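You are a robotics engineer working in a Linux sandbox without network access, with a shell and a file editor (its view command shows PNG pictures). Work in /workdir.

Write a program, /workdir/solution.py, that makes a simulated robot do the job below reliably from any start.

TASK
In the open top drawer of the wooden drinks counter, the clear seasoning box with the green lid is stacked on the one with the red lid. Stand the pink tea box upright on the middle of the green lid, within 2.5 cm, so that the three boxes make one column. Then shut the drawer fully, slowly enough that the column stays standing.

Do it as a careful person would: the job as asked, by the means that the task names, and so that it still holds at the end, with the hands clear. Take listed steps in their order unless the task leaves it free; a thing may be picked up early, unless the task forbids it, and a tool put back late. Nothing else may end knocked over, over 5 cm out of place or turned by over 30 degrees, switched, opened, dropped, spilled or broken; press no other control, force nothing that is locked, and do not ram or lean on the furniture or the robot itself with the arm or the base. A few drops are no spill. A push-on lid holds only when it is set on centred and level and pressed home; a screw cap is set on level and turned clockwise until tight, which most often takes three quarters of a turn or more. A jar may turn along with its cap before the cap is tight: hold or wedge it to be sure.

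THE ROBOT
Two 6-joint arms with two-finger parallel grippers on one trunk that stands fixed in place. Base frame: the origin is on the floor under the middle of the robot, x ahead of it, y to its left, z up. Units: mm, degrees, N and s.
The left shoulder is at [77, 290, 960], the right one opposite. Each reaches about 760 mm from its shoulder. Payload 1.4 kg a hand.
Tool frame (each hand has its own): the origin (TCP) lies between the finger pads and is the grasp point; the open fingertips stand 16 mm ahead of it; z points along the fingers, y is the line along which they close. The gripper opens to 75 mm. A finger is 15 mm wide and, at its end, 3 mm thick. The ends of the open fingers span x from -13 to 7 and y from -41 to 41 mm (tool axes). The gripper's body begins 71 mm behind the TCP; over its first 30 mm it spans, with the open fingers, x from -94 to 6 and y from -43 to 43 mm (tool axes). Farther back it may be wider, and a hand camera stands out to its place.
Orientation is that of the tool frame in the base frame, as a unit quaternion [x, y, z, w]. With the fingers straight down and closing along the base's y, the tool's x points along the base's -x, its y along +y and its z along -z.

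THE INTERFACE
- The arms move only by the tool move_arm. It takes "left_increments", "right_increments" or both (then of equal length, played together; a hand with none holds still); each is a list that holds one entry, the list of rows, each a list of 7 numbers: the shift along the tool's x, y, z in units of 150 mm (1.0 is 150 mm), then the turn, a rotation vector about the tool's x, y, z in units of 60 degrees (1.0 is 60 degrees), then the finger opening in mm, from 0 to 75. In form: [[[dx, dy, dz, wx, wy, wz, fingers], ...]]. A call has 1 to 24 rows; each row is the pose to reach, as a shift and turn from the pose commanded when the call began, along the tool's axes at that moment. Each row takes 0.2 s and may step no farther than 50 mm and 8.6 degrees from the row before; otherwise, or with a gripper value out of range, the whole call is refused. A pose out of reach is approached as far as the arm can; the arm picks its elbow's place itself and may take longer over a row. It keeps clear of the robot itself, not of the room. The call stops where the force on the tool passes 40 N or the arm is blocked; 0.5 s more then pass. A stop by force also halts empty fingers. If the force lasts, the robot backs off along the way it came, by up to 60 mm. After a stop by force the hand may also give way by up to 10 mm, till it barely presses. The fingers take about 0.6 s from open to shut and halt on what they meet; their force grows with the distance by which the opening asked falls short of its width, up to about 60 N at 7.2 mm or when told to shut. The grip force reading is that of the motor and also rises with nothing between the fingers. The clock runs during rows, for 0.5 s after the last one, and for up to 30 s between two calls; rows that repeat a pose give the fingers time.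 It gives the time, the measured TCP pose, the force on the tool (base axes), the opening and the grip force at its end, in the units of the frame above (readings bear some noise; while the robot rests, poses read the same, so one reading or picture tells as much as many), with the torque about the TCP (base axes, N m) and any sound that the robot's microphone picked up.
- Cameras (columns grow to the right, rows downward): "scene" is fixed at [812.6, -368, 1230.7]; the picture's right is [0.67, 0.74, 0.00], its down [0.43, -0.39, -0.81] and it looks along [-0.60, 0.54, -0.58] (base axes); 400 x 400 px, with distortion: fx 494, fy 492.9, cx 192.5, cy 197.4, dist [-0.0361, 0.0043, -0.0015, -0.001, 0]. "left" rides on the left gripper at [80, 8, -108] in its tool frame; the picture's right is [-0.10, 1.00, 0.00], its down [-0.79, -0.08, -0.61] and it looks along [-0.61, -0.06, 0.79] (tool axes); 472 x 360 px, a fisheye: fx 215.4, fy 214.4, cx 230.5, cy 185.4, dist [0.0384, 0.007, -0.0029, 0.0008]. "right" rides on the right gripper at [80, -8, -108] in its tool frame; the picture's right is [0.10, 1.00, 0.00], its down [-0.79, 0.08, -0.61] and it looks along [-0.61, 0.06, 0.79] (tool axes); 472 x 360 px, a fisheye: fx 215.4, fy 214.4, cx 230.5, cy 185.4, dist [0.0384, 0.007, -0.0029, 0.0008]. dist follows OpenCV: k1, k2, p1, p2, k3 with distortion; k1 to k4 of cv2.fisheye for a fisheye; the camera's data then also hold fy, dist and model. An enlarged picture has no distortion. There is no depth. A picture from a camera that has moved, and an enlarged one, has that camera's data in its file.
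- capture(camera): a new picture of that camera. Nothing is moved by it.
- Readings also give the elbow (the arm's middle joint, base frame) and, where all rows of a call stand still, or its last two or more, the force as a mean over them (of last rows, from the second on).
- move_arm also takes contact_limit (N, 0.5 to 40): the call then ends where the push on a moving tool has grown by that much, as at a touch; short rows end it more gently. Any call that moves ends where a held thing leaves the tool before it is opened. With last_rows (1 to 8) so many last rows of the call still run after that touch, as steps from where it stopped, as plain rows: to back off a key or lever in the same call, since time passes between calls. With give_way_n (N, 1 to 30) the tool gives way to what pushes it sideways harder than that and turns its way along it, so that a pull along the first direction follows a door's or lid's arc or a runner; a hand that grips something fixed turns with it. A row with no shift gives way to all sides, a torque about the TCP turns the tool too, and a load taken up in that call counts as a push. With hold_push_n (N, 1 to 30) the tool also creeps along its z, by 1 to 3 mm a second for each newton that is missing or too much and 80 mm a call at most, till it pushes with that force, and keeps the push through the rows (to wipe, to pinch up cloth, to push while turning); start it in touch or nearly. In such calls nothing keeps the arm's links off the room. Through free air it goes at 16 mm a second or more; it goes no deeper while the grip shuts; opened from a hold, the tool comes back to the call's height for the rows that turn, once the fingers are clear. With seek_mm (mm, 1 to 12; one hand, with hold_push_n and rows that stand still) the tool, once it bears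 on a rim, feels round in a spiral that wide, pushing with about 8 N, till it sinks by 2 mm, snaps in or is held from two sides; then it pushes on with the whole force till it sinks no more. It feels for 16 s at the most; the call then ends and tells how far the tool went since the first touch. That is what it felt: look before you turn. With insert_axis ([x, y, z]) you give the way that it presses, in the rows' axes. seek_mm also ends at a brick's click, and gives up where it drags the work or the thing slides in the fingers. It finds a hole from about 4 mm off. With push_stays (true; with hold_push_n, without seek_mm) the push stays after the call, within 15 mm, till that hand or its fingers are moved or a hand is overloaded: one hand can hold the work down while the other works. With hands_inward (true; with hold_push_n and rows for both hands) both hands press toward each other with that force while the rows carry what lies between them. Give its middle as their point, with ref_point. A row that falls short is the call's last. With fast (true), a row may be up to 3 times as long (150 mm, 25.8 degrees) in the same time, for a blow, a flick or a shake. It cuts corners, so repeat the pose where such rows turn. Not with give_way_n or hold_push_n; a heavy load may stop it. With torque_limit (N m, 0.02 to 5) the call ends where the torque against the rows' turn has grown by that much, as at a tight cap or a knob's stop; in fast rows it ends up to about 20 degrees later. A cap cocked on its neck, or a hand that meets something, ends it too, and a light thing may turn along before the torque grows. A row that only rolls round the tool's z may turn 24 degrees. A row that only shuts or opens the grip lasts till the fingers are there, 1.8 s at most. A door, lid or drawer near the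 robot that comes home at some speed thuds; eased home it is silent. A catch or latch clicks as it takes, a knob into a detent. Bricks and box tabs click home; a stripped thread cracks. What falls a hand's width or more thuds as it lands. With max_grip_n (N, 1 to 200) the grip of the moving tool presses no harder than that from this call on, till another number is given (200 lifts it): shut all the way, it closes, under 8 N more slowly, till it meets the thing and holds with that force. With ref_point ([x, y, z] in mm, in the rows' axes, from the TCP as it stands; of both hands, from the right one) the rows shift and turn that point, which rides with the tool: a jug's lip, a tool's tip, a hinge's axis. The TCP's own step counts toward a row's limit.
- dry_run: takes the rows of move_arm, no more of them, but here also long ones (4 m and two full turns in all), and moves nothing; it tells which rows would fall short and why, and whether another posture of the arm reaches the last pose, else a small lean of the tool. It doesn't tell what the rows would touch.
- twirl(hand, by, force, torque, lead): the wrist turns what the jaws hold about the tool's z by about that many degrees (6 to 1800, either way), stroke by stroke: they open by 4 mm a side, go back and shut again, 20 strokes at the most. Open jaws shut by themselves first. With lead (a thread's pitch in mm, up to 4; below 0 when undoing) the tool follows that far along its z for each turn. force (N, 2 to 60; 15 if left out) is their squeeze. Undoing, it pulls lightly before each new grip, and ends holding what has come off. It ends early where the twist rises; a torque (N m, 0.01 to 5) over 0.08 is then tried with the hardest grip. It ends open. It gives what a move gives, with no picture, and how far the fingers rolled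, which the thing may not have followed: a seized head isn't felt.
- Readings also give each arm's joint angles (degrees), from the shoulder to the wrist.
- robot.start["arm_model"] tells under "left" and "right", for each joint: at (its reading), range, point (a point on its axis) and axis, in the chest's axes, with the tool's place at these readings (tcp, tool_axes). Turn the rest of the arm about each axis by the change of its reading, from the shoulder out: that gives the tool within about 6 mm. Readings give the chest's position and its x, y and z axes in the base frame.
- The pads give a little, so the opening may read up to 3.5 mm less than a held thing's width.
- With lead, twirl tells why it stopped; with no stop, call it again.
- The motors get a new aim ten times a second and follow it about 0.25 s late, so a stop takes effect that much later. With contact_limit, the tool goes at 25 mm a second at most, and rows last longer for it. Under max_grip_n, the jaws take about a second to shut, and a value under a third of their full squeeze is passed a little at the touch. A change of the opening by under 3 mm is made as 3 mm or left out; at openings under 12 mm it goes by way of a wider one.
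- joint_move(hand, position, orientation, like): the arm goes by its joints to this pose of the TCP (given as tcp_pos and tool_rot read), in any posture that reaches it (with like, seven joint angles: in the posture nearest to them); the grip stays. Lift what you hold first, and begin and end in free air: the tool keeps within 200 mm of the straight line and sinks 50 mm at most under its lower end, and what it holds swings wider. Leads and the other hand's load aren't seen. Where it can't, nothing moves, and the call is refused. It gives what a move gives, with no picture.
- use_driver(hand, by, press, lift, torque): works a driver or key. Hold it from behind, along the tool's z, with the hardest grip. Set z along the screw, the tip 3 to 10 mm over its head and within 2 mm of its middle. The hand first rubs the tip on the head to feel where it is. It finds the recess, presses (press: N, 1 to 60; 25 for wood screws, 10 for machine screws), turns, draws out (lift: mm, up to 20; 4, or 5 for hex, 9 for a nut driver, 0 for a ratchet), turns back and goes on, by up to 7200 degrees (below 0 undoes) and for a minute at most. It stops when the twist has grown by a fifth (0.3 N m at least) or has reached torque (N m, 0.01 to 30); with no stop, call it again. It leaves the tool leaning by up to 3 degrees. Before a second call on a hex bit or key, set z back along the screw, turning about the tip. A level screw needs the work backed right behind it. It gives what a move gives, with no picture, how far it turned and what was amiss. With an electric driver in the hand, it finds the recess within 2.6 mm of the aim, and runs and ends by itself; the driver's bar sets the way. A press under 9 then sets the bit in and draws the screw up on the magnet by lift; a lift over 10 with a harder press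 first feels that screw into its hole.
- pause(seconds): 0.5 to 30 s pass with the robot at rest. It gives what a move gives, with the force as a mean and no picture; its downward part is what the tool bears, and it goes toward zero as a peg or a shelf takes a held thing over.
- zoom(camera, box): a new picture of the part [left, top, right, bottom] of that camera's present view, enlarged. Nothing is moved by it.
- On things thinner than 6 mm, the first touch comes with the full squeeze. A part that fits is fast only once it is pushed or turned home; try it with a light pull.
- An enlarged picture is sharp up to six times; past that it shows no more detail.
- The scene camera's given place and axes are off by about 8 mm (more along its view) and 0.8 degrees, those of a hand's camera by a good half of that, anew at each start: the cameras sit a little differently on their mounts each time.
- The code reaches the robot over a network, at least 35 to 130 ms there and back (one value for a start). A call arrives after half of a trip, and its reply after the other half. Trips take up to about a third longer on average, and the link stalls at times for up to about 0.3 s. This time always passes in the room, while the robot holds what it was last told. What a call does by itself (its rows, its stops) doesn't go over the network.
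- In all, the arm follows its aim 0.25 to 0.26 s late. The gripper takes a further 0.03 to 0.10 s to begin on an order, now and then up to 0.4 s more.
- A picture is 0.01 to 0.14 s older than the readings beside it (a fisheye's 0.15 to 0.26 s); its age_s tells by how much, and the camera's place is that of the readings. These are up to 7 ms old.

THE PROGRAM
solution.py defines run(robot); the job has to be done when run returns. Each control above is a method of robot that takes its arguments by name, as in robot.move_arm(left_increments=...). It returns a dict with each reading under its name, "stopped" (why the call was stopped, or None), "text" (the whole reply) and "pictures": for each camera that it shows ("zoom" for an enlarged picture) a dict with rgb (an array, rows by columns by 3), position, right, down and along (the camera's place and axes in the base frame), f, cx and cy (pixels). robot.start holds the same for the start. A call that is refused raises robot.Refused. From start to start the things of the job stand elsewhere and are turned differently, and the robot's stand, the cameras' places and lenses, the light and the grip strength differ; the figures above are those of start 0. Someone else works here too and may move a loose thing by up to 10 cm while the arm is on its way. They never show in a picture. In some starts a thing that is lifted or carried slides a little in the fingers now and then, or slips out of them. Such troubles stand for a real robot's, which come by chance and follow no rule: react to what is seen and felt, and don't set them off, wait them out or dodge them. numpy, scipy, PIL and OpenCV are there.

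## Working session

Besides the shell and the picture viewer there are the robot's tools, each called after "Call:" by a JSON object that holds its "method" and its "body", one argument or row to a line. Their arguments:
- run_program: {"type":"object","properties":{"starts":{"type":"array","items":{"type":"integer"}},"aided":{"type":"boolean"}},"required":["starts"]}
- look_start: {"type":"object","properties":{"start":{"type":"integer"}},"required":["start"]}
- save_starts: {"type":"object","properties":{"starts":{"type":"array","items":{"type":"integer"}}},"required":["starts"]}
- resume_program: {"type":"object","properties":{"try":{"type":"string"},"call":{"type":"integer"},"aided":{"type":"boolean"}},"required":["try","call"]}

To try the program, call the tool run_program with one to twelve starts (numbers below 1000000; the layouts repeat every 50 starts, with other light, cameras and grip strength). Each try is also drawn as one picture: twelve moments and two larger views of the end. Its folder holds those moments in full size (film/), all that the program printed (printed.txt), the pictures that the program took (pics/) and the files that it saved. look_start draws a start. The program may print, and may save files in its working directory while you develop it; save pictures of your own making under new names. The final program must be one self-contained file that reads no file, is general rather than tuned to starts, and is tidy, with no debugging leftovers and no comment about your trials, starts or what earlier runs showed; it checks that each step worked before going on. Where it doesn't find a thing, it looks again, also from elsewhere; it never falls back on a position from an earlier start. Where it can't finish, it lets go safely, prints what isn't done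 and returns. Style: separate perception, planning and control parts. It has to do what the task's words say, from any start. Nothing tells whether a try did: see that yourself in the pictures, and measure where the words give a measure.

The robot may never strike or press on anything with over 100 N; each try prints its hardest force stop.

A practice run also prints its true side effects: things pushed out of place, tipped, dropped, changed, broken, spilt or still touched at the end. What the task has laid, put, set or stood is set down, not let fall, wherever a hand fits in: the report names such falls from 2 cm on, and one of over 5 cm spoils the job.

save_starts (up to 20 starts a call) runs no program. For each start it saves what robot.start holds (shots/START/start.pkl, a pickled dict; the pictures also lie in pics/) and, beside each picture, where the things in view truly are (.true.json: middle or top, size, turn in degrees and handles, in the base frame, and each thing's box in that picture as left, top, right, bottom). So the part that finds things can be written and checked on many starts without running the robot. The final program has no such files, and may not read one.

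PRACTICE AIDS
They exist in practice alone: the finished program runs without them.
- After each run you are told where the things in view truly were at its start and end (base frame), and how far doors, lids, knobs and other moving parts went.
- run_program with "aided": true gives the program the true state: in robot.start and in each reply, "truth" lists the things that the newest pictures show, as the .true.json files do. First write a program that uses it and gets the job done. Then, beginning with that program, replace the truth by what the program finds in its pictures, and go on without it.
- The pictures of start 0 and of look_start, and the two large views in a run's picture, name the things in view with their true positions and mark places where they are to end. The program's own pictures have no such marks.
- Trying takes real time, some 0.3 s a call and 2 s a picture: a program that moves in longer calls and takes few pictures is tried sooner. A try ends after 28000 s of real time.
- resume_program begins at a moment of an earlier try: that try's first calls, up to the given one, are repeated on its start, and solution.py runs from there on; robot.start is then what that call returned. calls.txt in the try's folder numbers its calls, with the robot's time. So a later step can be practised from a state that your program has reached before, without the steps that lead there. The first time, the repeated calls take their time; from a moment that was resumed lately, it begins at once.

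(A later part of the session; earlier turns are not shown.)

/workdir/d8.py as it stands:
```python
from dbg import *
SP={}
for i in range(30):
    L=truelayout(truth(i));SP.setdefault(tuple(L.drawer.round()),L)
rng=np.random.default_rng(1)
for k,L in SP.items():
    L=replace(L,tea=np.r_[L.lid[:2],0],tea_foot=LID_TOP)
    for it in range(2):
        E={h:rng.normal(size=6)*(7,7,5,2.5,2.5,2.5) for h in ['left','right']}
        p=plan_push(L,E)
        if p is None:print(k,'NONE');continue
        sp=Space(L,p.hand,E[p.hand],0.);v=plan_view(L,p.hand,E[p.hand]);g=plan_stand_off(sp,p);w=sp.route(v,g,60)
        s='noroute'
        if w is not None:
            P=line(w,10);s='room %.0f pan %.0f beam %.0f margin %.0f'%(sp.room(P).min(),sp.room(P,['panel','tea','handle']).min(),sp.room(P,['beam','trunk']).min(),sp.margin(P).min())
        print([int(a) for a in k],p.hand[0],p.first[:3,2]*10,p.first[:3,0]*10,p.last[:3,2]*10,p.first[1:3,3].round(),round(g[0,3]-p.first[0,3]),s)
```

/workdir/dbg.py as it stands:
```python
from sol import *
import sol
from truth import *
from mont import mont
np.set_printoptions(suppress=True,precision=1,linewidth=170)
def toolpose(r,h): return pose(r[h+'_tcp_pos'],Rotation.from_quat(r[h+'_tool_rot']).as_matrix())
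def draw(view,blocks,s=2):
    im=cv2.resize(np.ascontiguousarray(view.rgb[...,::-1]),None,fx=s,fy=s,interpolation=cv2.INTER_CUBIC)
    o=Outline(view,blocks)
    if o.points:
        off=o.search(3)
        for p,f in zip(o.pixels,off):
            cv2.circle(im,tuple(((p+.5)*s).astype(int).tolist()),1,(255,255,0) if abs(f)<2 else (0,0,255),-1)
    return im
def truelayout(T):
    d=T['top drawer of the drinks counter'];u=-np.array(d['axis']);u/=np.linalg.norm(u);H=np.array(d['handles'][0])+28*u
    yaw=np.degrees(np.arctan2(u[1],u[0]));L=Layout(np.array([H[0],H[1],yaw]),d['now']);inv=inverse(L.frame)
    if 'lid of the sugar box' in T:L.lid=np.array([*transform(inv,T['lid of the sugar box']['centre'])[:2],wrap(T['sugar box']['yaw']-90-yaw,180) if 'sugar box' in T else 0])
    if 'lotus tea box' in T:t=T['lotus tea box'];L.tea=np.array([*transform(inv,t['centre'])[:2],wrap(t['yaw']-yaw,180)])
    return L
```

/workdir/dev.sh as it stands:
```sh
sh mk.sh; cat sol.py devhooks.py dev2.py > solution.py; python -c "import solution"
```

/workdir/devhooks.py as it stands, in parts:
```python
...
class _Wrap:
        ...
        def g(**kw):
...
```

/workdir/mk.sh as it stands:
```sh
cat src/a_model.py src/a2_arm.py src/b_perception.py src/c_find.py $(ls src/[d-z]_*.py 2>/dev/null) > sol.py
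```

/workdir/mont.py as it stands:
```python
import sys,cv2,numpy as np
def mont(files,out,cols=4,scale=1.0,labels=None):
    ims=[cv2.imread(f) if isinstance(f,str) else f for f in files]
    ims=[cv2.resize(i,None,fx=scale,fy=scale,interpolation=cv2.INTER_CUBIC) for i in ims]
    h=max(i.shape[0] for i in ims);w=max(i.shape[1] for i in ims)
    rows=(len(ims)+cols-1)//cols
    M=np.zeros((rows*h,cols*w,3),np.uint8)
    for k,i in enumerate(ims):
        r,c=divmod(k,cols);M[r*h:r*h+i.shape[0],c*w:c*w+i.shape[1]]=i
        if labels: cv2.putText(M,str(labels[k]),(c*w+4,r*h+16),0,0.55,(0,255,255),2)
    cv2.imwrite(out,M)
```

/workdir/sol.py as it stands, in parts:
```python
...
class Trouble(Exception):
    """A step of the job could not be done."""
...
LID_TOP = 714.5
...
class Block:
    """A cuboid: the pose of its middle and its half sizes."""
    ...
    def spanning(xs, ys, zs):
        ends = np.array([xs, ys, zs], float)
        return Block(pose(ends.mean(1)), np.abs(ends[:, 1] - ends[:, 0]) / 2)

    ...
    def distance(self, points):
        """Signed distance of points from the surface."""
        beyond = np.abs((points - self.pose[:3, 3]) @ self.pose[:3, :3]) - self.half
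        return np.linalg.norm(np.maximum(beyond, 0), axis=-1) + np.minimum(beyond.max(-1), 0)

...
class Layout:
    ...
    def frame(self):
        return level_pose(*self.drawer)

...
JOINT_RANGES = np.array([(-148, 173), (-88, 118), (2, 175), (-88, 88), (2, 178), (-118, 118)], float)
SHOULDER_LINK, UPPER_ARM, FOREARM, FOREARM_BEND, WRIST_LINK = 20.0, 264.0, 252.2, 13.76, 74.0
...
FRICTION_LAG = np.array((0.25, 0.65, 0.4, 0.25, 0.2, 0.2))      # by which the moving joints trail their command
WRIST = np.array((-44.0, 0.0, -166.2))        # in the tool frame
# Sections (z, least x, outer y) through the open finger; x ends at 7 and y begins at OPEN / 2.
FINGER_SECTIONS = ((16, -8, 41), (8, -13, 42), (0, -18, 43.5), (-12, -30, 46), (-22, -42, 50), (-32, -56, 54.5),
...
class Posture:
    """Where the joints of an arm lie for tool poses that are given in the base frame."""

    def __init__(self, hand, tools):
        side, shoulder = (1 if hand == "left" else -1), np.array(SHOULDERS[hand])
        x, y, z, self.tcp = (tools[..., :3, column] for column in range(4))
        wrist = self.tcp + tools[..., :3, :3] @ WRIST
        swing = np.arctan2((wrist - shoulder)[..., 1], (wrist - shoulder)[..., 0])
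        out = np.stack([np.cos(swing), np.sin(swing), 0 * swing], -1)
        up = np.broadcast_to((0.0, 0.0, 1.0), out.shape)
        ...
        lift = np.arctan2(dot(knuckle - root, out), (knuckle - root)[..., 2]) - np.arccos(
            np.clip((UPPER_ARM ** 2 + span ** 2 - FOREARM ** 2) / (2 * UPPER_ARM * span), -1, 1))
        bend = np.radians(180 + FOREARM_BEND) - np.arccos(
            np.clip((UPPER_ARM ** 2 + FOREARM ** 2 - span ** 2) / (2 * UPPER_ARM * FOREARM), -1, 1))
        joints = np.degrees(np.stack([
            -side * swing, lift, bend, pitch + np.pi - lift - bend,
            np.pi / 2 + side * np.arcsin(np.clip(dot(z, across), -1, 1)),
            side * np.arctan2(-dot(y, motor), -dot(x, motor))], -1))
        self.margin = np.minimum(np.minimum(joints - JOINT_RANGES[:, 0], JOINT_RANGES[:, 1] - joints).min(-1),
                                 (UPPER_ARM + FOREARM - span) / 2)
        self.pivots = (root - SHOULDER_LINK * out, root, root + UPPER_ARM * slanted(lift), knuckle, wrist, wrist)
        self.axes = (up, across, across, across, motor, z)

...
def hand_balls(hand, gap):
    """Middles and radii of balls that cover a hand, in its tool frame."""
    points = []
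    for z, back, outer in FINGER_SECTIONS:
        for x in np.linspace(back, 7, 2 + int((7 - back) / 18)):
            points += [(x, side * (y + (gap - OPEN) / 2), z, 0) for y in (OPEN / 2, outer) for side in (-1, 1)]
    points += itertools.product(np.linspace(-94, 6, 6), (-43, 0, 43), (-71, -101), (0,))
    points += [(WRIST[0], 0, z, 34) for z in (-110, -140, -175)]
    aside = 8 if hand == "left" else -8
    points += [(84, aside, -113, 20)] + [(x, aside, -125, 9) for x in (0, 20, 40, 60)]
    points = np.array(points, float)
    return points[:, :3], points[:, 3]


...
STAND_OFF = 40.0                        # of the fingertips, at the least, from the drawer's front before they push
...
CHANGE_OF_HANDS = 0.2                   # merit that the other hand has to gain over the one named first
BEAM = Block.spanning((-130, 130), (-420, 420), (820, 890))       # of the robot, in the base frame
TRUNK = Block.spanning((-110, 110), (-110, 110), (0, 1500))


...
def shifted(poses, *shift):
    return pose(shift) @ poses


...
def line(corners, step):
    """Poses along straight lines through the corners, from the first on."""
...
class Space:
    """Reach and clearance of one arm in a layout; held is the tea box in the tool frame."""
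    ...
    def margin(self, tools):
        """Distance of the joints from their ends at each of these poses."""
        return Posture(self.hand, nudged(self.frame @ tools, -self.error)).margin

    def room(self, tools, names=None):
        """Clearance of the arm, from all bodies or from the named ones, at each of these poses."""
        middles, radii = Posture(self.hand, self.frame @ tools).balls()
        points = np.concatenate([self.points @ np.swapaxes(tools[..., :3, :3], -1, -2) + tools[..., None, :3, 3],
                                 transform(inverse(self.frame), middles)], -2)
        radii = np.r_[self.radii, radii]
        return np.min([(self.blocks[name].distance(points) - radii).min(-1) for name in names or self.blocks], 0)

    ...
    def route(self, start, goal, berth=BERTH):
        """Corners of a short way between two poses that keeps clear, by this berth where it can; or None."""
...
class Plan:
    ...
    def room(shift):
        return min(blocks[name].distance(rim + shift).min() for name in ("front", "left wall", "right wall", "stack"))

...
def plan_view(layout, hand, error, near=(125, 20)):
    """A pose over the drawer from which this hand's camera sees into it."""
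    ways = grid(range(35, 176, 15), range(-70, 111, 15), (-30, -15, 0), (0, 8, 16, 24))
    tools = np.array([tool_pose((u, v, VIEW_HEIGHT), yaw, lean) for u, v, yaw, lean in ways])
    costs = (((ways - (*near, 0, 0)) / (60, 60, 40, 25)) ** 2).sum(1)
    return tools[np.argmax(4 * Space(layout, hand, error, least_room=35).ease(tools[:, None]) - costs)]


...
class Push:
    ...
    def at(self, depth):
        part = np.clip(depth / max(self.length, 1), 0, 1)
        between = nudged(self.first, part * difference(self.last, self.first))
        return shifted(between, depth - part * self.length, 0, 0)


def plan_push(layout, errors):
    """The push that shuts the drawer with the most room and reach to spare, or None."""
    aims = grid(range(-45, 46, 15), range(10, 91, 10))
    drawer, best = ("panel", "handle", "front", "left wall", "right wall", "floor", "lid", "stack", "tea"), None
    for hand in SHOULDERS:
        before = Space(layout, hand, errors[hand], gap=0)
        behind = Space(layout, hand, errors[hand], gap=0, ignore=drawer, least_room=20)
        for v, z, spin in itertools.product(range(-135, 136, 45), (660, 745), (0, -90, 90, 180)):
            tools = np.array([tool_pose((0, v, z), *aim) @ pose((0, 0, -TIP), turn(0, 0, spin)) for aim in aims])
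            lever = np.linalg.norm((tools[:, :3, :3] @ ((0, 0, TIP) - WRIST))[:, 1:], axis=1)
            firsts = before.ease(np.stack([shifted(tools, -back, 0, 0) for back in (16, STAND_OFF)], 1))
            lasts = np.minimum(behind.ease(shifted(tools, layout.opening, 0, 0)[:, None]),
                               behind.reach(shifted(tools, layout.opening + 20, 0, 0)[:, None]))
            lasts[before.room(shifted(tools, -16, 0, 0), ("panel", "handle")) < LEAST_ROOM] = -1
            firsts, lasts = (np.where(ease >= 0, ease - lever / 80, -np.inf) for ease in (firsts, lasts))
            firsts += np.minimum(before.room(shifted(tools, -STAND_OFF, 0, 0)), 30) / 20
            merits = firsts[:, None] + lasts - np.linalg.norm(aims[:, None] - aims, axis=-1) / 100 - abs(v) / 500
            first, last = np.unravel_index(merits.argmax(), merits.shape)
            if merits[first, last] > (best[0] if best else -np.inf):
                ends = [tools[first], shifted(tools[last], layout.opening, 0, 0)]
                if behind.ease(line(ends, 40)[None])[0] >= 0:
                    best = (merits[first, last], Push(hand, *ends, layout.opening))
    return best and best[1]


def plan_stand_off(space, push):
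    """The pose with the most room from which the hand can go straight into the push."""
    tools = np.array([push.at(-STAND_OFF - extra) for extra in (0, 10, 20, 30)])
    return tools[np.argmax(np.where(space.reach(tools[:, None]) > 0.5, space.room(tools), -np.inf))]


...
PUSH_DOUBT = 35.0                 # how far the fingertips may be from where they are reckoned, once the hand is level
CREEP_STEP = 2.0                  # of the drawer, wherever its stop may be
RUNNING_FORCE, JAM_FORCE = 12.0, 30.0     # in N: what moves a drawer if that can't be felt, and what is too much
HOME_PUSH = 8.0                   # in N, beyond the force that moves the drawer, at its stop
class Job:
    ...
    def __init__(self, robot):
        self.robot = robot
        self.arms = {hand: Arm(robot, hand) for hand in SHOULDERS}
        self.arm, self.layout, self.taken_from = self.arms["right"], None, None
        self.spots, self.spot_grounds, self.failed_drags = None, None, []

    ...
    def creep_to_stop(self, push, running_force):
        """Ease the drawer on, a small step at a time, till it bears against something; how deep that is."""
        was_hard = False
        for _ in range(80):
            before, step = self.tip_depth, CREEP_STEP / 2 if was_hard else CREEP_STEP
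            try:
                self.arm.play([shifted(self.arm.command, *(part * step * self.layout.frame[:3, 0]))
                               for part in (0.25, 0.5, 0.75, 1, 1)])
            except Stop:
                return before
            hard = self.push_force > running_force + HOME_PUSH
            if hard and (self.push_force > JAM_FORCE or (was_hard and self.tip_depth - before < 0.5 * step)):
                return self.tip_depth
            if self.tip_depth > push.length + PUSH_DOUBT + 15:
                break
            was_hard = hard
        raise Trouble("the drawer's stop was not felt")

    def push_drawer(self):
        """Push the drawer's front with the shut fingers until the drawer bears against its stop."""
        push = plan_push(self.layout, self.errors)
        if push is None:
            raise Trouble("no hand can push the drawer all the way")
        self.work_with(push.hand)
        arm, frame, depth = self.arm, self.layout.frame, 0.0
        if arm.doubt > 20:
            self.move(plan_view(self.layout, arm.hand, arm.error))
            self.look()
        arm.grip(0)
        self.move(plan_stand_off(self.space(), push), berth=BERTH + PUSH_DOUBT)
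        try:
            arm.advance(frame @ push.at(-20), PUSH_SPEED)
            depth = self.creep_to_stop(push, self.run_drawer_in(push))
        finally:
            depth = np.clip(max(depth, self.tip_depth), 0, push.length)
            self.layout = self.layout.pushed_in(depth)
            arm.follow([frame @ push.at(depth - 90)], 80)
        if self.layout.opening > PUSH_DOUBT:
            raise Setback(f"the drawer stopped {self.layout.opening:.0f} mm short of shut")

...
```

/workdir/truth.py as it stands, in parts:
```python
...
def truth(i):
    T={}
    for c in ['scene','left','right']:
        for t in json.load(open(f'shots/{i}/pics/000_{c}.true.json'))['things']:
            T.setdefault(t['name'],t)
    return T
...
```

View /workdir/runs/023_start32/film.png

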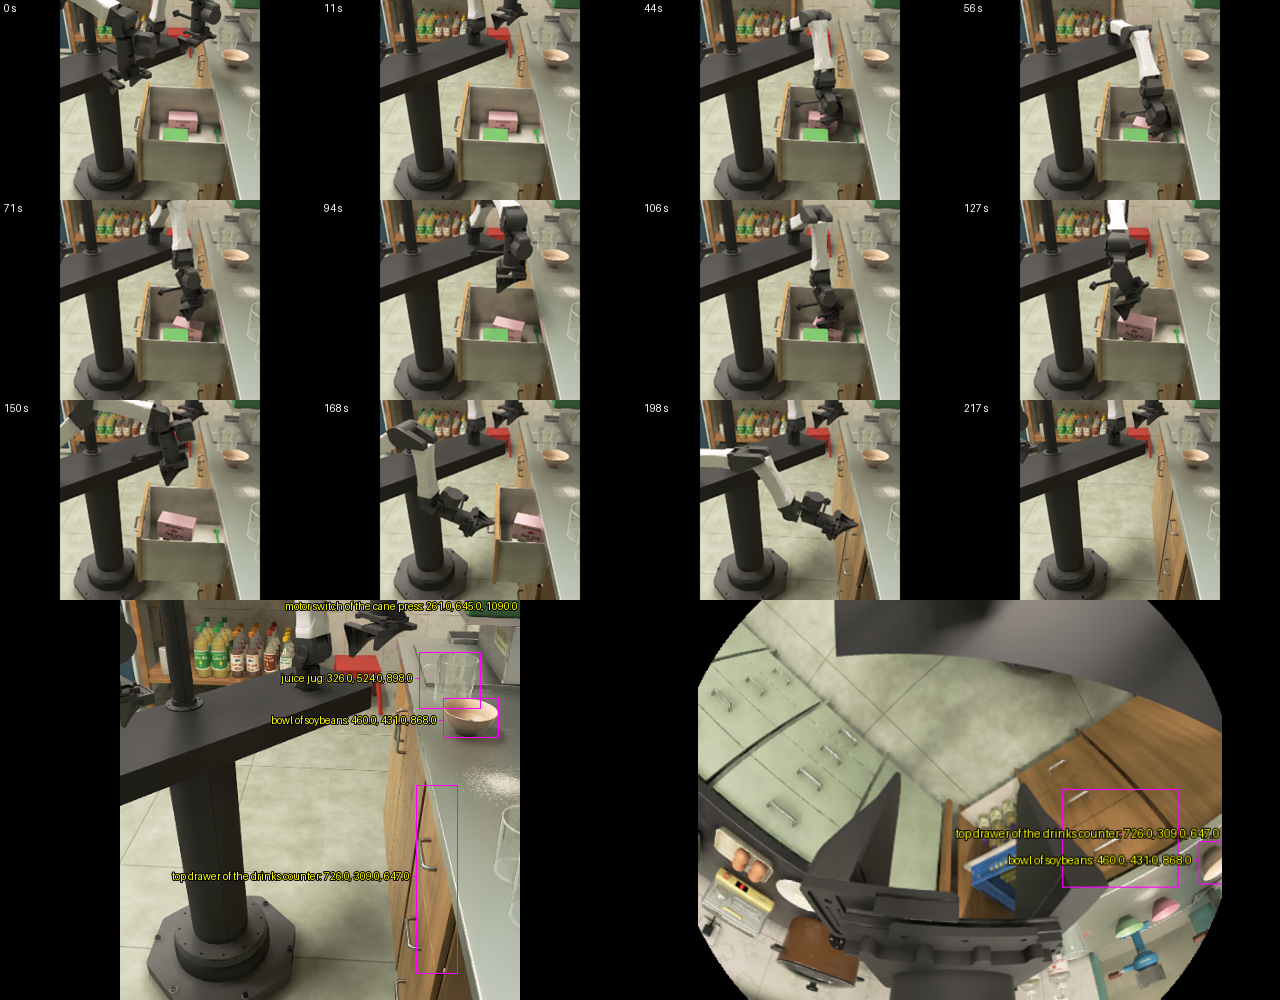

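```bash
cd /workdir; python - <<'E'
import re
def sub(f,a,b):
    s=open(f).read();assert s.count(a)==1,(f,a,s.count(a));open(f,'w').write(s.replace(a,b))
sub('src/d_plan.py','''BEAM = Block.spanning((-130, 130), (-420, 420), (820, 890))       # of the robot, in the base frame
TRUNK = Block.spanning((-110, 110), (-110, 110), (0, 1500))
''','')
sub('src/a2_arm.py','''WRIST = np.array((-44.0, 0.0, -166.2))        # in the tool frame
''','''WRIST, HAND_CAMERA = np.array((-44.0, 0.0, -166.2)), np.array((84.0, 0.0, -113.0))      # in the tool frame
BEAM = Block.spanning((-130, 130), (-420, 420), (820, 890))     # of the robot, in the base frame
TRUNK = Block.spanning((-110, 110), (-110, 110), (0, 1500))
CAMERA_GUARD = 56.0                                             # that the robot keeps between that camera and the beam
''')
sub('src/a2_arm.py','''        self.margin = np.minimum(np.minimum(joints - JOINT_RANGES[:, 0], JOINT_RANGES[:, 1] - joints).min(-1),
                                 (UPPER_ARM + FOREARM - span) / 2)
''','''        self.margin = np.min([np.minimum(joints - JOINT_RANGES[:, 0], JOINT_RANGES[:, 1] - joints).min(-1),
                              (UPPER_ARM + FOREARM - span) / 2,
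                              (BEAM.distance(self.tcp + tools[..., :3, :3] @ HAND_CAMERA) - CAMERA_GUARD) / 2], 0)
''')
sub('src/a2_arm.py','''    """Where the joints of an arm lie for tool poses that are given in the base frame."""''',
'''    """Where the joints of an arm lie for tool poses in the base frame, and by what margin it can take them."""''')
sub('src/a2_arm.py','''    points += [(84, aside, -113, 20)] + ''','''    points += [(HAND_CAMERA[0], aside, HAND_CAMERA[2], 20)] + ''')
sub('src/d_plan.py','''def plan_push(layout, errors):
    """The push that shuts the drawer with the most room and reach to spare, or None."""''','''def plan_push(layout, errors, failures):
    """The push that shuts the drawer with the most room and reach to spare, unlike those that have failed; or None."""''')
sub('src/d_plan.py','''            firsts += np.minimum(before.room(shifted(tools, -STAND_OFF, 0, 0)), 30) / 20
''','''            firsts += np.minimum(before.room(shifted(tools, -STAND_OFF, 0, 0)), 30) / 20
            for failure in failures:
                firsts -= (failure.hand == hand) * (1 + (tools[:, :3, 0] @ failure.first[:3, 0] > 0.7))
''')
sub('src/f_job.py','self.spots, self.spot_grounds, self.failed_drags = None, None, []','self.spots, self.spot_grounds, self.failed_drags, self.tried_pushes = None, None, [], []')
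sub('src/f_job.py','''        push = plan_push(self.layout, self.errors)
        if push is None:
            raise Trouble("no hand can push the drawer all the way")
''','''        push = plan_push(self.layout, self.errors, self.tried_pushes)
        if push is None:
            raise Trouble("no hand can push the drawer all the way")
        self.tried_pushes.append(push)
''')
sub('src/f_job.py','CREEP_STEP = 2.0 ','CREEP_STEP = 1.6 ')
sub('src/f_job.py','''        for _ in range(80):
            before, step = self.tip_depth, CREEP_STEP / 2 if was_hard else CREEP_STEP
''','''        for _ in range(120):
            before = self.tip_depth
            step = CREEP_STEP * (0.6 if self.push_force > running_force + HOME_PUSH / 2 else 1)
''')
E
sh mk.sh; awk 'length>120' sol.py; sed -i 's/p=plan_push(L,E)/p=plan_push(L,E,[])/; s/range(30)/range(35)/' d8.py; ls shots | tr '\n' ' '; cat truth.py | head -20
```

```text
0 1 10 11 12 13 14 15 16 17 18 19 2 20 21 22 23 24 25 26 27 28 29 3 4 5 6 7 8 9 import json,numpy as np,pickle
def truth(i):
    T={}
    for c in ['scene','left','right']:
        for t in json.load(open(f'shots/{i}/pics/000_{c}.true.json'))['things']:
            T.setdefault(t['name'],t)
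    return T
def start(i): return pickle.load(open(f'shots/{i}/start.pkl','rb'))
```

Call:
{"method": "save_starts", "body": {
  "starts": [30,31,32,33,34]
}}

```text
shots/30: start.pkl, pics/000_scene.true.json, pics/000_right.true.json, pics/000_left.true.json
shots/31: start.pkl, pics/000_scene.true.json, pics/000_right.true.json, pics/000_left.true.json
shots/32: start.pkl, pics/000_scene.true.json, pics/000_right.true.json, pics/000_left.true.json
shots/33: start.pkl, pics/000_scene.true.json, pics/000_right.true.json, pics/000_left.true.json
shots/34: start.pkl, pics/000_scene.true.json, pics/000_right.true.json, pics/000_left.true.json
```

```bash
cd /workdir; sed -i "s/s='room %.0f pan %.0f beam %.0f margin %.0f'%(\(.*\))$/s='room %.0f pan %.0f beam %.0f margin %.0f'%(\1)+' pushmargin %.0f'%sp.margin(np.array([p.at(d) for d in range(-70,320,10)])[3:]).min()/; s/for it in range(2)/for it in range(3)/" d8.py; time python d8.py
```

```text
[381, -107, 45] r [ 9.4  0.  -3.4] [-0. 10. -0.] [ 9.7 -2.6 -0. ] [-135.  750.] -70 room 58 pan 58 beam 97 margin 9 pushmargin 11
[381, -107, 45] r [ 9.4  0.  -3.4] [-0. 10. -0.] [ 9.5 -2.5 -1.7] [-135.  750.] -70 room 57 pan 57 beam 103 margin 12 pushmargin 9
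[381, -107, 45] r [ 9.4  0.  -3.4] [-0. 10. -0.] [ 9.7 -2.6 -0. ] [-135.  750.] -70 room 57 pan 57 beam 98 margin 15 pushmargin 9
[381, -37, 45] r [ 8.7  0.  -5. ] [-0. 10. -0.] [ 9.5 -2.5 -1.7] [-45. 753.] -70 room 47 pan 47 beam 51 margin 7 pushmargin 12
[381, -37, 45] r [ 8.7  0.  -5. ] [-0. 10. -0.] [ 9.5 -2.5 -1.7] [-45. 753.] -70 room 47 pan 47 beam 51 margin 9 pushmargin 14
[381, -37, 45] r [ 8.7  0.  -5. ] [-0. 10. -0.] [ 9.5 -2.5 -1.7] [-90. 753.] -70 room 47 pan 47 beam 78 margin 9 pushmargin 15
[345, -1, 45] r [ 8.7  0.  -5. ] [-0. 10. -0.] [ 9.7 -2.6 -0. ] [-45. 753.] -50 room 31 pan 34 beam 31 margin 9 pushmargin 11
[345, -1, 45] r [ 8.7  0.  -5. ] [-0. 10. -0.] [ 9.5 -2.5 -1.7] [-90. 753.] -50 room 34 pan 34 beam 61 margin 7 pushmargin 8
[345, -1, 45] r [ 8.7  0.  -5. ] [-0. 10. -0.] [ 9.7 -2.6 -0. ] [-45. 753.] -40 room 31 pan 31 beam 39 margin 9 pushmargin 9
[451, -107, 45] r [ 8.7  0.  -5. ] [-0. 10. -0.] [ 9.7 -2.6 -0. ] [ 90. 753.] -50 room 34 pan 34 beam 41 margin 7 pushmargin 9
[451, -107, 45] r [ 8.7  0.  -5. ] [-0. 10. -0.] [ 9.5 -2.5 -1.7] [ 45. 753.] -70 room 47 pan 47 beam 58 margin 10 pushmargin 14
[451, -107, 45] r [ 8.7  0.  -5. ] [-0. 10. -0.] [ 9.7 -2.6 -0. ] [ 90. 753.] -50 room 34 pan 34 beam 41 margin 9 pushmargin 11
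[345, -72, 45] r [ 8.7  0.  -5. ] [-0. 10. -0.] [ 9.7 -2.6 -0. ] [-135.  753.] -70 room 58 pan 58 beam 80 margin 13 pushmargin 9
[345, -72, 45] r [ 8.7  0.  -5. ] [-0. 10. -0.] [ 9.7 -2.6 -0. ] [-135.  753.] -70 room 57 pan 57 beam 84 margin 9 pushmargin 7
[345, -72, 45] r [ 8.7  0.  -5. ] [-0. 10. -0.] [ 9.7 -2.6 -0. ] [-135.  753.] -70 room 58 pan 58 beam 80 margin 15 pushmargin 8
[393, -45, 0] r [ 7.7  0.  -6.4] [ -0. -10.  -0.] [ 9.7  2.6 -0. ] [-90. 755.] -40 room 25 pan 29 beam 25 margin 11 pushmargin 14
[393, -45, 0] r [ 7.7  0.  -6.4] [ -0. -10.  -0.] [ 9.7  2.6 -0. ] [-90. 755.] -40 room 25 pan 29 beam 25 margin 10 pushmargin 14
[393, -45, 0] r [ 7.7  0.  -6.4] [ -0. -10.  -0.] [ 9.7  2.6 -0. ] [-90. 755.] -40 room 25 pan 29 beam 25 margin 10 pushmargin 8
[343, 5, 0] l [ 5.   0.  -8.7] [-0. 10. -0.] [ 9.5 -2.5 -1.7] [135. 759.] -40 room 32 pan 33 beam 32 margin 11 pushmargin 14
[343, 5, 0] l [ 5.   0.  -8.7] [-0. 10. -0.] [ 9.5 -2.5 -1.7] [135. 759.] -40 room 32 pan 33 beam 32 margin 11 pushmargin 17
[343, 5, 0] r [ 6.2  1.7 -7.7] [-2.6  9.7 -0. ] [ 9.7 -2.6 -0. ] [-93. 757.] -40 room 26 pan 29 beam 26 margin 7 pushmargin 7
[416, -72, 45] r [ 9.4  0.  -3.4] [-0. 10. -0.] [ 9.5 -2.5 -1.7] [-45. 750.] -70 room 47 pan 47 beam 71 margin 9 pushmargin 12
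[416, -72, 45] r [ 9.4  0.  -3.4] [-0. 10. -0.] [ 9.7 -2.6 -0. ] [  0. 750.] -40 room 30 pan 30 beam 59 margin 8 pushmargin 8
[416, -72, 45] r [ 8.7  0.  -5. ] [-0. 10. -0.] [ 9.5 -2.5 -1.7] [  0. 753.] -70 room 47 pan 47 beam 54 margin 9 pushmargin 15
real	1m54.514s
user	1m53.847s
sys	0m0.653s
```

```bash
cd /workdir; nproc; cat > d9.py <<'E'
from dbg import *
from multiprocessing import Pool
L0=truelayout(truth(30));c=np.sqrt(.5)
ST=[((u+l)*c,(u-l)*c,45) for u,l in((193,245),(193,395),(293,245),(293,345),(243,195),(243,445),(143,345))]+[(343,-45,0),(393,5,0),(443,-45,0),(393,-95,0),(343,55,0),(343,-95,0),(381,37,-45),(381,107,-45),(345,-1,45),(343,5,0)]
def f(k):
    rng=np.random.default_rng(int(k[0]))
    L=replace(L0,drawer=np.array(k,float),tea=np.r_[L0.lid[:2],0],tea_foot=LID_TOP);out=[];fails=[]
    E={h:rng.normal(size=6)*(5,5,4,2,2,2) for h in ['left','right']}
    for it in range(2):
        p=plan_push(L,E,fails)
        if p is None:out.append(str((k,'NONE')));break
        fails.append(p)
        sp=Space(L,p.hand,E[p.hand],0.);v=plan_view(L,p.hand,E[p.hand]);g=plan_stand_off(sp,p);w=sp.route(v,g,60)
        s='noroute'
        if w is not None:
            P=line(w,10);s='room %.0f pan %.0f beam %.0f margin %.0f'%(sp.room(P).min(),sp.room(P,['panel','tea','handle']).min(),sp.room(P,['beam','trunk']).min(),sp.margin(P).min())+' pushmargin %.0f'%sp.margin(np.array([p.at(d) for d in range(-40,320,10)])).min()
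        out.append(' '.join(map(str,([int(a) for a in k],p.hand[0],p.first[:3,2]*10,p.first[:3,0]*10,p.last[:3,2]*10,p.first[1:3,3].round(),round(g[0,3]-p.first[0,3]),s))))
    return '\n'.join(out)
with Pool(4) as P:print('\n'.join(P.map(f,ST)))
E
time OMP_NUM_THREADS=1 python d9.py
```

```text
2
[309, -36, 45] r [ 7.7  0.  -6.4] [-0. 10. -0.] [ 9.7 -2.6 -0. ] [-90. 755.] -60 room 41 pan 41 beam 45 margin 6 pushmargin 8
[309, -36, 45] r [ 7.7  0.  -6.4] [ -0. -10.  -0.] [ 9.7  2.6 -0. ] [-135.  755.] -40 room 28 pan 32 beam 28 margin 12 pushmargin 9
[415, -142, 45] r [ 9.4  0.  -3.4] [-0. 10. -0.] [ 9.5 -2.5 -1.7] [-90. 750.] -70 room 47 pan 47 beam 116 margin 14 pushmargin 14
[415, -142, 45] r [ 7.7  0.  -6.4] [ -0. -10.  -0.] [ 9.7  2.6 -0. ] [  0. 755.] -40 room 31 pan 31 beam 38 margin 10 pushmargin 10
[380, 33, 45] l [ 9.1 -2.4 -3.4] [ 2.6  9.7 -0. ] [ 9.7 -2.6 -0. ] [-41. 750.] -40 room 22 pan 25 beam 22 margin 3 pushmargin 8
[380, 33, 45] l [ 9.1 -2.4 -3.4] [ 2.6  9.7 -0. ] [ 9.7 -2.6 -0. ] [-41. 750.] -40 room 22 pan 25 beam 22 margin 3 pushmargin 8
[451, -36, 45] l [ 8.5 -4.9 -1.7] [ 5.   8.7 -0. ] [ 9.7 -2.6 -0. ] [  8. 748.] -40 room 20 pan 25 beam 20 margin 3 pushmargin 12
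[451, -36, 45] l [ 9.1 -2.4 -3.4] [-3.3  0.9 -9.4] [10.  0. -0.] [  4. 750.] -50 room 31 pan 31 beam 31 margin 9 pushmargin 12
[309, 33, 45] r [ 7.7  0.  -6.4] [-0. 10. -0.] [ 9.5 -2.5 -1.7] [-90. 755.] -60 room 41 pan 41 beam 44 margin 8 pushmargin 16
[309, 33, 45] l [ 5.   0.  -8.7] [-0. 10. -0.] [ 9.5 -2.5 -1.7] [-45. 759.] -40 room 27 pan 29 beam 27 margin 7 pushmargin 11
[486, -142, 45] r [ 8.7  0.  -5. ] [-0. 10. -0.] [ 9.1 -2.4 -3.4] [ 90. 753.] -70 room 47 pan 47 beam 62 margin 11 pushmargin 13
[486, -142, 45] l [ 6.2 -1.7 -7.7] [ 2.6  9.7 -0. ] [ 9.7 -2.6 -0. ] [138. 757.] -40 room 28 pan 31 beam 28 margin 6 pushmargin 10
[345, -142, 45] r [ 9.4  0.  -3.4] [-0. 10. -0.] [ 9.7 -2.6 -0. ] [-135.  665.] -70 room 55 pan 55 beam 79 margin 15 pushmargin 5
[345, -142, 45] r [ 9.5  2.5 -1.7] [-1.7 -0.4 -9.8] [10.  0. -0.] [-139.  748.] -70 room 57 pan 57 beam 89 margin 11 pushmargin 9
[343, -45, 0] r [ 3.4  0.  -9.4] [ -0. -10.  -0.] [ 9.5  2.5 -1.7] [-45. 760.] -40 room 28 pan 31 beam 28 margin 13 pushmargin 12
[343, -45, 0] l [ 3.4  0.  -9.4] [-0. 10. -0.] [ 9.5 -2.5 -1.7] [135. 760.] -40 room 28 pan 29 beam 28 margin 9 pushmargin 19
[393, 5, 0] r [ 7.7  0.  -6.4] [ -0. -10.  -0.] [ 9.7  2.6 -0. ] [-135.  755.] -40 room 25 pan 30 beam 25 margin 9 pushmargin 12
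[393, 5, 0] l [ 7.7  0.  -6.4] [-0. 10. -0.] [ 9.7 -2.6 -0. ] [135. 755.] -40 room 24 pan 29 beam 24 margin 10 pushmargin 11
[443, -45, 0] r [ 9.4  0.  -3.4] [ -0. -10.  -0.] [ 9.5  2.5 -1.7] [-45. 750.] -40 room 25 pan 29 beam 25 margin 12 pushmargin 16
[443, -45, 0] l [ 9.4  0.  -3.4] [-0. 10. -0.] [ 9.5 -2.5 -1.7] [135. 750.] -40 room 25 pan 28 beam 25 margin 10 pushmargin 12
[393, -95, 0] r [ 7.7  0.  -6.4] [ -0. -10.  -0.] [ 9.7  2.6 -0. ] [-45. 755.] -40 room 24 pan 27 beam 24 margin 11 pushmargin 11
[393, -95, 0] l [ 5.6 -3.2 -7.7] [ 5.   8.7 -0. ] [ 9.7 -2.6 -0. ] [140. 757.] -40 room 27 pan 29 beam 27 margin 9 pushmargin 20
[343, 55, 0] l [ 5.   0.  -8.7] [-0. 10. -0.] [ 9.5 -2.5 -1.7] [ 90. 759.] -40 room 32 pan 32 beam 34 margin 15 pushmargin 14
[343, 55, 0] r [ 3.5  3.5 -8.7] [ 7.1 -7.1 -0. ] [ 9.5  2.5 -1.7] [-141.  759.] -40 room 32 pan 32 beam 33 margin 11 pushmargin 13
[343, -95, 0] r [ 3.4  0.  -9.4] [ -0. -10.  -0.] [ 9.5  2.5 -1.7] [  0. 760.] -40 room 30 pan 32 beam 30 margin 11 pushmargin 11
[343, -95, 0] l [ 6.6 -3.8 -6.4] [-5.6  3.2 -7.7] [10.  0. -0.] [141. 755.] -40 noroute
[381, 37, -45] l [ 8.7  0.  -5. ] [ -0. -10.  -0.] [ 9.5  2.5 -1.7] [ 45. 753.] -50 room 34 pan 34 beam 65 margin 7 pushmargin 9
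[381, 37, -45] r [ 7.5  4.3 -5. ] [ 5.  -8.7 -0. ] [ 9.7  2.6 -0. ] [ 83. 753.] -40 room 17 pan 19 beam 17 margin 3 pushmargin 8
[381, 107, -45] l [ 9.4  0.  -3.4] [ -0. -10.  -0.] [ 9.7  2.6 -0. ] [135. 750.] -70 room 57 pan 57 beam 113 margin 11 pushmargin 9
[381, 107, -45] l [ 9.5 -2.5 -1.7] [-1.7  0.4 -9.8] [10.  0. -0.] [139. 748.] -70 room 57 pan 57 beam 109 margin 10 pushmargin 7
[345, -1, 45] r [ 8.7  0.  -5. ] [-0. 10. -0.] [ 9.7 -2.6 -0. ] [-45. 753.] -50 room 31 pan 34 beam 31 margin 8 pushmargin 11
[345, -1, 45] r [ 8.4  2.2 -5. ] [ 2.6 -9.7 -0. ] [ 9.5  2.5 -1.7] [-94. 753.] -40 room 31 pan 31 beam 34 margin 10 pushmargin 11
[343, 5, 0] l [ 5.   0.  -8.7] [-0. 10. -0.] [ 9.5 -2.5 -1.7] [135. 759.] -40 room 32 pan 33 beam 32 margin 10 pushmargin 14
[343, 5, 0] r [ 3.4  0.  -9.4] [ -0. -10.  -0.] [ 9.5  2.5 -1.7] [-90. 760.] -40 room 26 pan 28 beam 26 margin 9 pushmargin 12
real	1m28.668s
user	2m45.040s
sys	0m1.933s
```

```bash
cd /workdir; sh dev.sh
```

```text
(no output)
```

Call:
{"method": "run_program", "body": {
  "starts": [30,80,32,7,8,15],
  "aided": true
}}

```text
start 30: the program ran to its end; ended at 184 s after 85 calls; force stops 0; side effects: none; picture: runs/026_start30/film.png
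truly, at the start (base frame, mm): lotus tea box middle [424.0, 165.0, 611.0], turned -135.0 degrees; lid of the sugar box middle [491.0, 39.0, 714.0], turned to -0.0 degrees (shut 0.0, open 110.0); top drawer of the drinks counter middle [479.0, 132.0, 647.0], slid to 300.0 (shut 0.0, open 391.0); dessert bowl middle [500.0, 288.0, 866.0], turned 135.0 degrees; dessert bowl middle [595.0, 192.0, 866.0], turned 135.0 degrees; bowl of soybeans middle [424.0, 467.0, 868.0], turned 135.0 degrees; sugar box middle [488.0, 35.0, 678.0], turned 135.0 degrees; lid of the salt box middle [491.0, 39.0, 642.0], turned to -0.0 degrees (shut 0.0, open 110.0); juice jug middle [291.0, 560.0, 898.0], turned -135.0 degrees; salt box middle [488.0, 35.0, 606.0], turned 135.0 degrees; dessert spoon middle [537.0, 269.0, 575.0], turned 135.0 degrees; dessert spoon middle [591.0, 151.0, 575.0], turned 135.0 degrees; dessert spoon middle [570.0, 307.0, 575.0], turned 135.0 degrees
truly, at the end (base frame, mm): lotus tea box middle [705.0, 250.0, 755.0], turned -135.0 degrees; lid of the sugar box middle [703.0, 250.0, 714.0], turned to -0.0 degrees (shut 0.0, open 110.0); top drawer of the drinks counter middle [691.0, 344.0, 647.0], slid to -0.0 (shut 0.0, open 391.0); bowl of soybeans middle [424.0, 467.0, 868.0], turned 135.0 degrees; juice jug middle [291.0, 560.0, 898.0], turned -135.0 degrees; dessert bowl middle [500.0, 288.0, 866.0], turned 135.0 degrees; dessert bowl middle [595.0, 192.0, 866.0], turned 135.0 degrees
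truly, parts that move: lid of the sugar box turns from 0 (shut) to 110 (open) degrees: -0 at the start, -0 to -0 on the way, -0 at the end; top drawer of the drinks counter slides from 0 (shut) to 391 (open) mm: 300 at the start, -0 to 300.2 on the way, -0 at the end; lid of the salt box turns from 0 (shut) to 110 (open) degrees: -0 at the start, -0 to -0 on the way, -0 at the end; second drawer of the drinks counter slides from 0 (shut) to 391 (open) mm: 0 at the start, 0 to 0 on the way, 0 at the end; second door of the drinks counter turns from 0 (shut) to 110 (open) degrees: 0 at the start, 0 to 0 on the way, 0 at the end; motor switch of the cane press turns from -12 (shut) to 12 (open) degrees: -12 at the start, -12 to -12 on the way, -12 at the end
Trying again: stopped in row 6 (left hand): the held thing left the tool; the commanded pose is now the measur

start 80: the program ran to its end; ended at 159 s after 73 calls; force stops 0; side effects: none; picture: runs/026_start80/film.png
truly, at the start (base frame, mm): lotus tea box middle [424.0, 165.0, 611.0], turned -135.0 degrees; lid of the sugar box middle [491.0, 39.0, 714.0], turned to -0.0 degrees (shut 0.0, open 110.0); top drawer of the drinks counter middle [479.0, 132.0, 647.0], slid to 300.0 (shut 0.0, open 391.0); dessert bowl middle [500.0, 288.0, 866.0], turned 135.0 degrees; bowl of soybeans middle [424.0, 467.0, 868.0], turned 135.0 degrees; dessert bowl middle [595.0, 192.0, 866.0], turned 135.0 degrees; sugar box middle [488.0, 35.0, 678.0], turned 135.0 degrees; juice jug middle [291.0, 560.0, 898.0], turned -135.0 degrees; lid of the salt box middle [491.0, 39.0, 642.0], turned to -0.0 degrees (shut 0.0, open 110.0); salt box middle [488.0, 35.0, 606.0], turned 135.0 degrees; dessert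 spoon middle [537.0, 269.0, 575.0], turned 135.0 degrees; dessert spoon middle [570.0, 307.0, 575.0], turned 135.0 degrees; takeaway cup middle [757.0, 120.0, 890.0], turned 135.0 degrees; dessert spoon middle [591.0, 151.0, 575.0], turned 135.0 degrees; dessert spoon middle [607.0, 340.0, 575.0], turned 135.0 degrees
truly, at the end (base frame, mm): lotus tea box middle [706.0, 248.0, 755.0], turned -134.0 degrees; lid of the sugar box middle [704.0, 251.0, 714.0], turned to -0.0 degrees (shut 0.0, open 110.0); top drawer of the drinks counter middle [691.0, 344.0, 647.0], slid to -0.0 (shut 0.0, open 391.0); bowl of soybeans middle [424.0, 467.0, 868.0], turned 135.0 degrees; juice jug middle [291.0, 560.0, 898.0], turned -135.0 degrees; dessert bowl middle [500.0, 288.0, 866.0], turned 135.0 degrees; dessert bowl middle [595.0, 192.0, 866.0], turned 135.0 degrees
truly, parts that move: lid of the sugar box turns from 0 (shut) to 110 (open) degrees: -0 at the start, -0 to -0 on the way, -0 at the end; top drawer of the drinks counter slides from 0 (shut) to 391 (open) mm: 300 at the start, -0 to 300 on the way, -0 at the end; lid of the salt box turns from 0 (shut) to 110 (open) degrees: -0 at the start, -0 to -0 on the way, -0 at the end; second drawer of the drinks counter slides from 0 (shut) to 391 (open) mm: 0 at the start, 0 to 0 on the way, 0 at the end; motor switch of the cane press turns from -12 (shut) to 12 (open) degrees: -12 at the start, -12 to -12 on the way, -12 at the end

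start 32: the program ran to its end; ended at 198 s after 95 calls; force stops 0; side effects: none; picture: runs/026_start32/film.png
truly, at the start (base frame, mm): lotus tea box middle [405.0, 177.0, 611.0], turned -135.0 degrees; lid of the sugar box middle [526.0, 3.0, 714.0], turned to -0.0 degrees (shut 0.0, open 110.0); top drawer of the drinks counter middle [514.0, 97.0, 647.0], slid to 300.0 (shut 0.0, open 391.0); bowl of soybeans middle [460.0, 431.0, 868.0], turned 135.0 degrees; juice jug middle [326.0, 524.0, 898.0], turned -135.0 degrees; sugar box middle [523.0, 0.0, 678.0], turned 135.0 degrees; lid of the salt box middle [526.0, 3.0, 642.0], turned to -0.0 degrees (shut 0.0, open 110.0); salt box middle [523.0, 0.0, 606.0], turned 135.0 degrees; dessert bowl middle [696.0, 414.0, 866.0], turned 135.0 degrees; dessert spoon middle [572.0, 234.0, 575.0], turned 135.0 degrees; motor switch of the cane press middle [261.0, 645.0, 1090.0], turned to -12.0 degrees (shut -12.0, open 12.0); dessert spoon middle [605.0, 272.0, 575.0], turned 135.0 degrees
truly, at the end (base frame, mm): lotus tea box middle [738.0, 211.0, 755.0], turned -166.0 degrees; lid of the sugar box middle [739.0, 215.0, 714.0], turned to -0.0 degrees (shut 0.0, open 110.0); top drawer of the drinks counter middle [726.0, 309.0, 647.0], slid to -0.0 (shut 0.0, open 391.0); juice jug middle [326.0, 524.0, 898.0], turned -135.0 degrees; bowl of soybeans middle [460.0, 431.0, 868.0], turned 135.0 degrees; motor switch of the cane press middle [261.0, 645.0, 1090.0], turned to -12.0 degrees (shut -12.0, open 12.0)
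truly, parts that move: lid of the sugar box turns from 0 (shut) to 110 (open) degrees: -0 at the start, -0 to -0 on the way, -0 at the end; top drawer of the drinks counter slides from 0 (shut) to 391 (open) mm: 300 at the start, -0 to 300 on the way, -0 at the end; lid of the salt box turns from 0 (shut) to 110 (open) degrees: -0 at the start, -0 to -0 on the way, -0 at the end; motor switch of the cane press turns from -12 (shut) to 12 (open) degrees: -12 at the start, -12 to -12 on the way, -12 at the end; second door of the drinks counter turns from 0 (shut) to 110 (open) degrees: 0 at the start, 0 to 0 on the way, 0 at the end; second drawer of the drinks counter slides from 0 (shut) to 391 (open) mm: 0 at the start, 0 to 0 on the way, 0 at the end

start 7: the program ran to its end; ended at 181 s after 85 calls; force stops 0; side effects: none; picture: runs/026_start7/film.png
truly, at the start (base frame, mm): lotus tea box middle [392.0, 192.0, 611.0], turned -135.0 degrees; lid of the sugar box middle [491.0, 39.0, 714.0], turned to -0.0 degrees (shut 0.0, open 110.0); top drawer of the drinks counter middle [479.0, 132.0, 647.0], slid to 300.0 (shut 0.0, open 391.0); sugar box middle [488.0, 35.0, 678.0], turned 135.0 degrees; bowl of soybeans middle [424.0, 467.0, 868.0], turned 135.0 degrees; lid of the salt box middle [491.0, 39.0, 642.0], turned to -0.0 degrees (shut 0.0, open 110.0); salt box middle [488.0, 35.0, 606.0], turned 135.0 degrees; juice jug middle [291.0, 560.0, 898.0], turned -135.0 degrees
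truly, at the end (base frame, mm): lotus tea box middle [702.0, 250.0, 755.0], turned -135.0 degrees; lid of the sugar box middle [704.0, 251.0, 714.0], turned to -0.0 degrees (shut 0.0, open 110.0); top drawer of the drinks counter middle [691.0, 344.0, 647.0], slid to -0.0 (shut 0.0, open 391.0); bowl of soybeans middle [424.0, 467.0, 868.0], turned 135.0 degrees; juice jug middle [291.0, 560.0, 898.0], turned -135.0 degrees
truly, parts that move: lid of the sugar box turns from 0 (shut) to 110 (open) degrees: -0 at the start, -0 to -0 on the way, -0 at the end; top drawer of the drinks counter slides from 0 (shut) to 391 (open) mm: 300 at the start, -0 to 300 on the way, -0 at the end; lid of the salt box turns from 0 (shut) to 110 (open) degrees: -0 at the start, -0 to -0 on the way, -0 at the end; second door of the drinks counter turns from 0 (shut) to 110 (open) degrees: 0 at the start, 0 to 0 on the way, 0 at the end; second drawer of the drinks counter slides from 0 (shut) to 391 (open) mm: 0 at the start, 0 to 0 on the way, 0 at the end; motor switch of the cane press turns from -12 (shut) to 12 (open) degrees: -12 at the start, -12 to -12 on the way, -12 at the end

start 8: the program ran to its end; ended at 182 s after 105 calls; force stops 0; side effects: tea box tipped; tea box is still touched; picture: runs/026_start8/film.png
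truly, at the start (base frame, mm): lotus tea box middle [392.0, 197.0, 611.0], turned -135.0 degrees; lid of the sugar box middle [491.0, 39.0, 714.0], turned to -0.0 degrees (shut 0.0, open 110.0); top drawer of the drinks counter middle [479.0, 132.0, 647.0], slid to 300.0 (shut 0.0, open 391.0); dessert bowl middle [517.0, 305.0, 866.0], turned 135.0 degrees; dessert bowl middle [612.0, 209.0, 866.0], turned 135.0 degrees; bowl of soybeans middle [424.0, 467.0, 868.0], turned 135.0 degrees; sugar box middle [488.0, 35.0, 678.0], turned 135.0 degrees; lid of the salt box middle [491.0, 39.0, 642.0], turned to -0.0 degrees (shut 0.0, open 110.0); juice jug middle [291.0, 560.0, 898.0], turned -135.0 degrees; salt box middle [488.0, 35.0, 606.0], turned 135.0 degrees; dessert spoon middle [537.0, 269.0, 575.0], turned 135.0 degrees; dessert spoon middle [591.0, 151.0, 575.0], turned 135.0 degrees; dessert spoon middle [570.0, 307.0, 575.0], turned 135.0 degrees; dessert spoon middle [607.0, 340.0, 575.0], turned 135.0 degrees
truly, at the end (base frame, mm): lotus tea box middle [409.0, 170.0, 750.0], turned -131.0 degrees; lid of the sugar box middle [491.0, 39.0, 714.0], turned to -0.0 degrees (shut 0.0, open 110.0); top drawer of the drinks counter middle [479.0, 132.0, 647.0], slid to 300.1 (shut 0.0, open 391.0); dessert bowl middle [517.0, 305.0, 866.0], turned 135.0 degrees; sugar box middle [488.0, 35.0, 678.0], turned 135.0 degrees; lid of the salt box middle [491.0, 39.0, 642.0], turned to -0.0 degrees (shut 0.0, open 110.0); dessert bowl middle [612.0, 209.0, 866.0], turned 135.0 degrees; salt box middle [488.0, 35.0, 606.0], turned 135.0 degrees; dessert spoon middle [537.0, 269.0, 575.0], turned 135.0 degrees; dessert spoon middle [591.0, 151.0, 575.0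], turned 135.0 degrees; dessert spoon middle [570.0, 307.0, 575.0], turned 135.0 degrees; bowl of soybeans middle [424.0, 467.0, 868.0], turned 135.0 degrees; dessert spoon middle [608.0, 340.0, 575.0], turned 135.0 degrees; dessert spoon middle [677.0, 200.0, 575.0], turned 135.0 degrees; takeaway cup middle [757.0, 120.0, 890.0], turned 135.0 degrees; dessert spoon middle [726.0, 286.0, 575.0], turned 135.0 degrees
truly, parts that move: lid of the sugar box turns from 0 (shut) to 110 (open) degrees: -0 at the start, -0 to -0 on the way, -0 at the end; top drawer of the drinks counter slides from 0 (shut) to 391 (open) mm: 300 at the start, 300 to 300.1 on the way, 300.1 at the end; lid of the salt box turns from 0 (shut) to 110 (open) degrees: -0 at the start, -0 to -0 on the way, -0 at the end; second door of the drinks counter turns from 0 (shut) to 110 (open) degrees: 0 at the start, 0 to 0 on the way, 0 at the end; second drawer of the drinks counter slides from 0 (shut) to 391 (open) mm: 0 at the start, 0 to 0 on the way, 0 at the end
 reach with this grasp.
Trying again: the place for the tea box is out of reach with this grasp.
Trying again: the place for the tea box is out of reach with this grasp.
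Trying again: the place for the tea box is out of reach with this grasp.
Trying again: the place for the tea box is out of reach with this grasp.
Trying again: the place for the tea box is out of reach with this grasp.
Not done: standing the tea box on the green lid, shutting the drawer (the tea box did not come to stand on the

start 15: the program ran to its end; ended at 210 s after 99 calls; force stops 0; side effects: none; picture: runs/026_start15/film.png
truly, at the start (base frame, mm): lotus tea box middle [439.0, 192.0, 611.0], turned -135.0 degrees; lid of the sugar box middle [491.0, 39.0, 714.0], turned to -0.0 degrees (shut 0.0, open 110.0); top drawer of the drinks counter middle [479.0, 132.0, 647.0], slid to 300.0 (shut 0.0, open 391.0); bowl of soybeans middle [424.0, 467.0, 868.0], turned 135.0 degrees; sugar box middle [488.0, 35.0, 678.0], turned 135.0 degrees; lid of the salt box middle [491.0, 39.0, 642.0], turned to -0.0 degrees (shut 0.0, open 110.0); juice jug middle [291.0, 560.0, 898.0], turned -135.0 degrees; salt box middle [488.0, 35.0, 606.0], turned 135.0 degrees; dessert bowl middle [670.0, 457.0, 866.0], turned 135.0 degrees; dessert spoon middle [537.0, 269.0, 575.0], turned 135.0 degrees; takeaway cup middle [757.0, 120.0, 890.0], turned 135.0 degrees
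truly, at the end (base frame, mm): lotus tea box middle [705.0, 248.0, 755.0], turned -119.0 degrees; lid of the sugar box middle [704.0, 251.0, 714.0], turned to -0.0 degrees (shut 0.0, open 110.0); top drawer of the drinks counter middle [691.0, 344.0, 647.0], slid to -0.0 (shut 0.0, open 391.0); bowl of soybeans middle [424.0, 467.0, 868.0], turned 135.0 degrees; juice jug middle [291.0, 560.0, 898.0], turned -135.0 degrees
truly, parts that move: lid of the sugar box turns from 0 (shut) to 110 (open) degrees: -0 at the start, -0 to -0 on the way, -0 at the end; top drawer of the drinks counter slides from 0 (shut) to 391 (open) mm: 300 at the start, -0 to 300 on the way, -0 at the end; lid of the salt box turns from 0 (shut) to 110 (open) degrees: -0 at the start, -0 to -0 on the way, -0 at the end; second drawer of the drinks counter slides from 0 (shut) to 391 (open) mm: 0 at the start, 0 to 0 on the way, 0 at the end; second door of the drinks counter turns from 0 (shut) to 110 (open) degrees: 0 at the start, 0 to 0 on the way, 0 at the end; motor switch of the cane press turns from -12 (shut) to 12 (open) degrees: -12 at the start, -12 to -12 on the way, -12 at the end
Trying again: stopped in row 8 (left hand): the held thing left the tool; the commanded pose is now the measur
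Trying again: the tea box has been moved.
```

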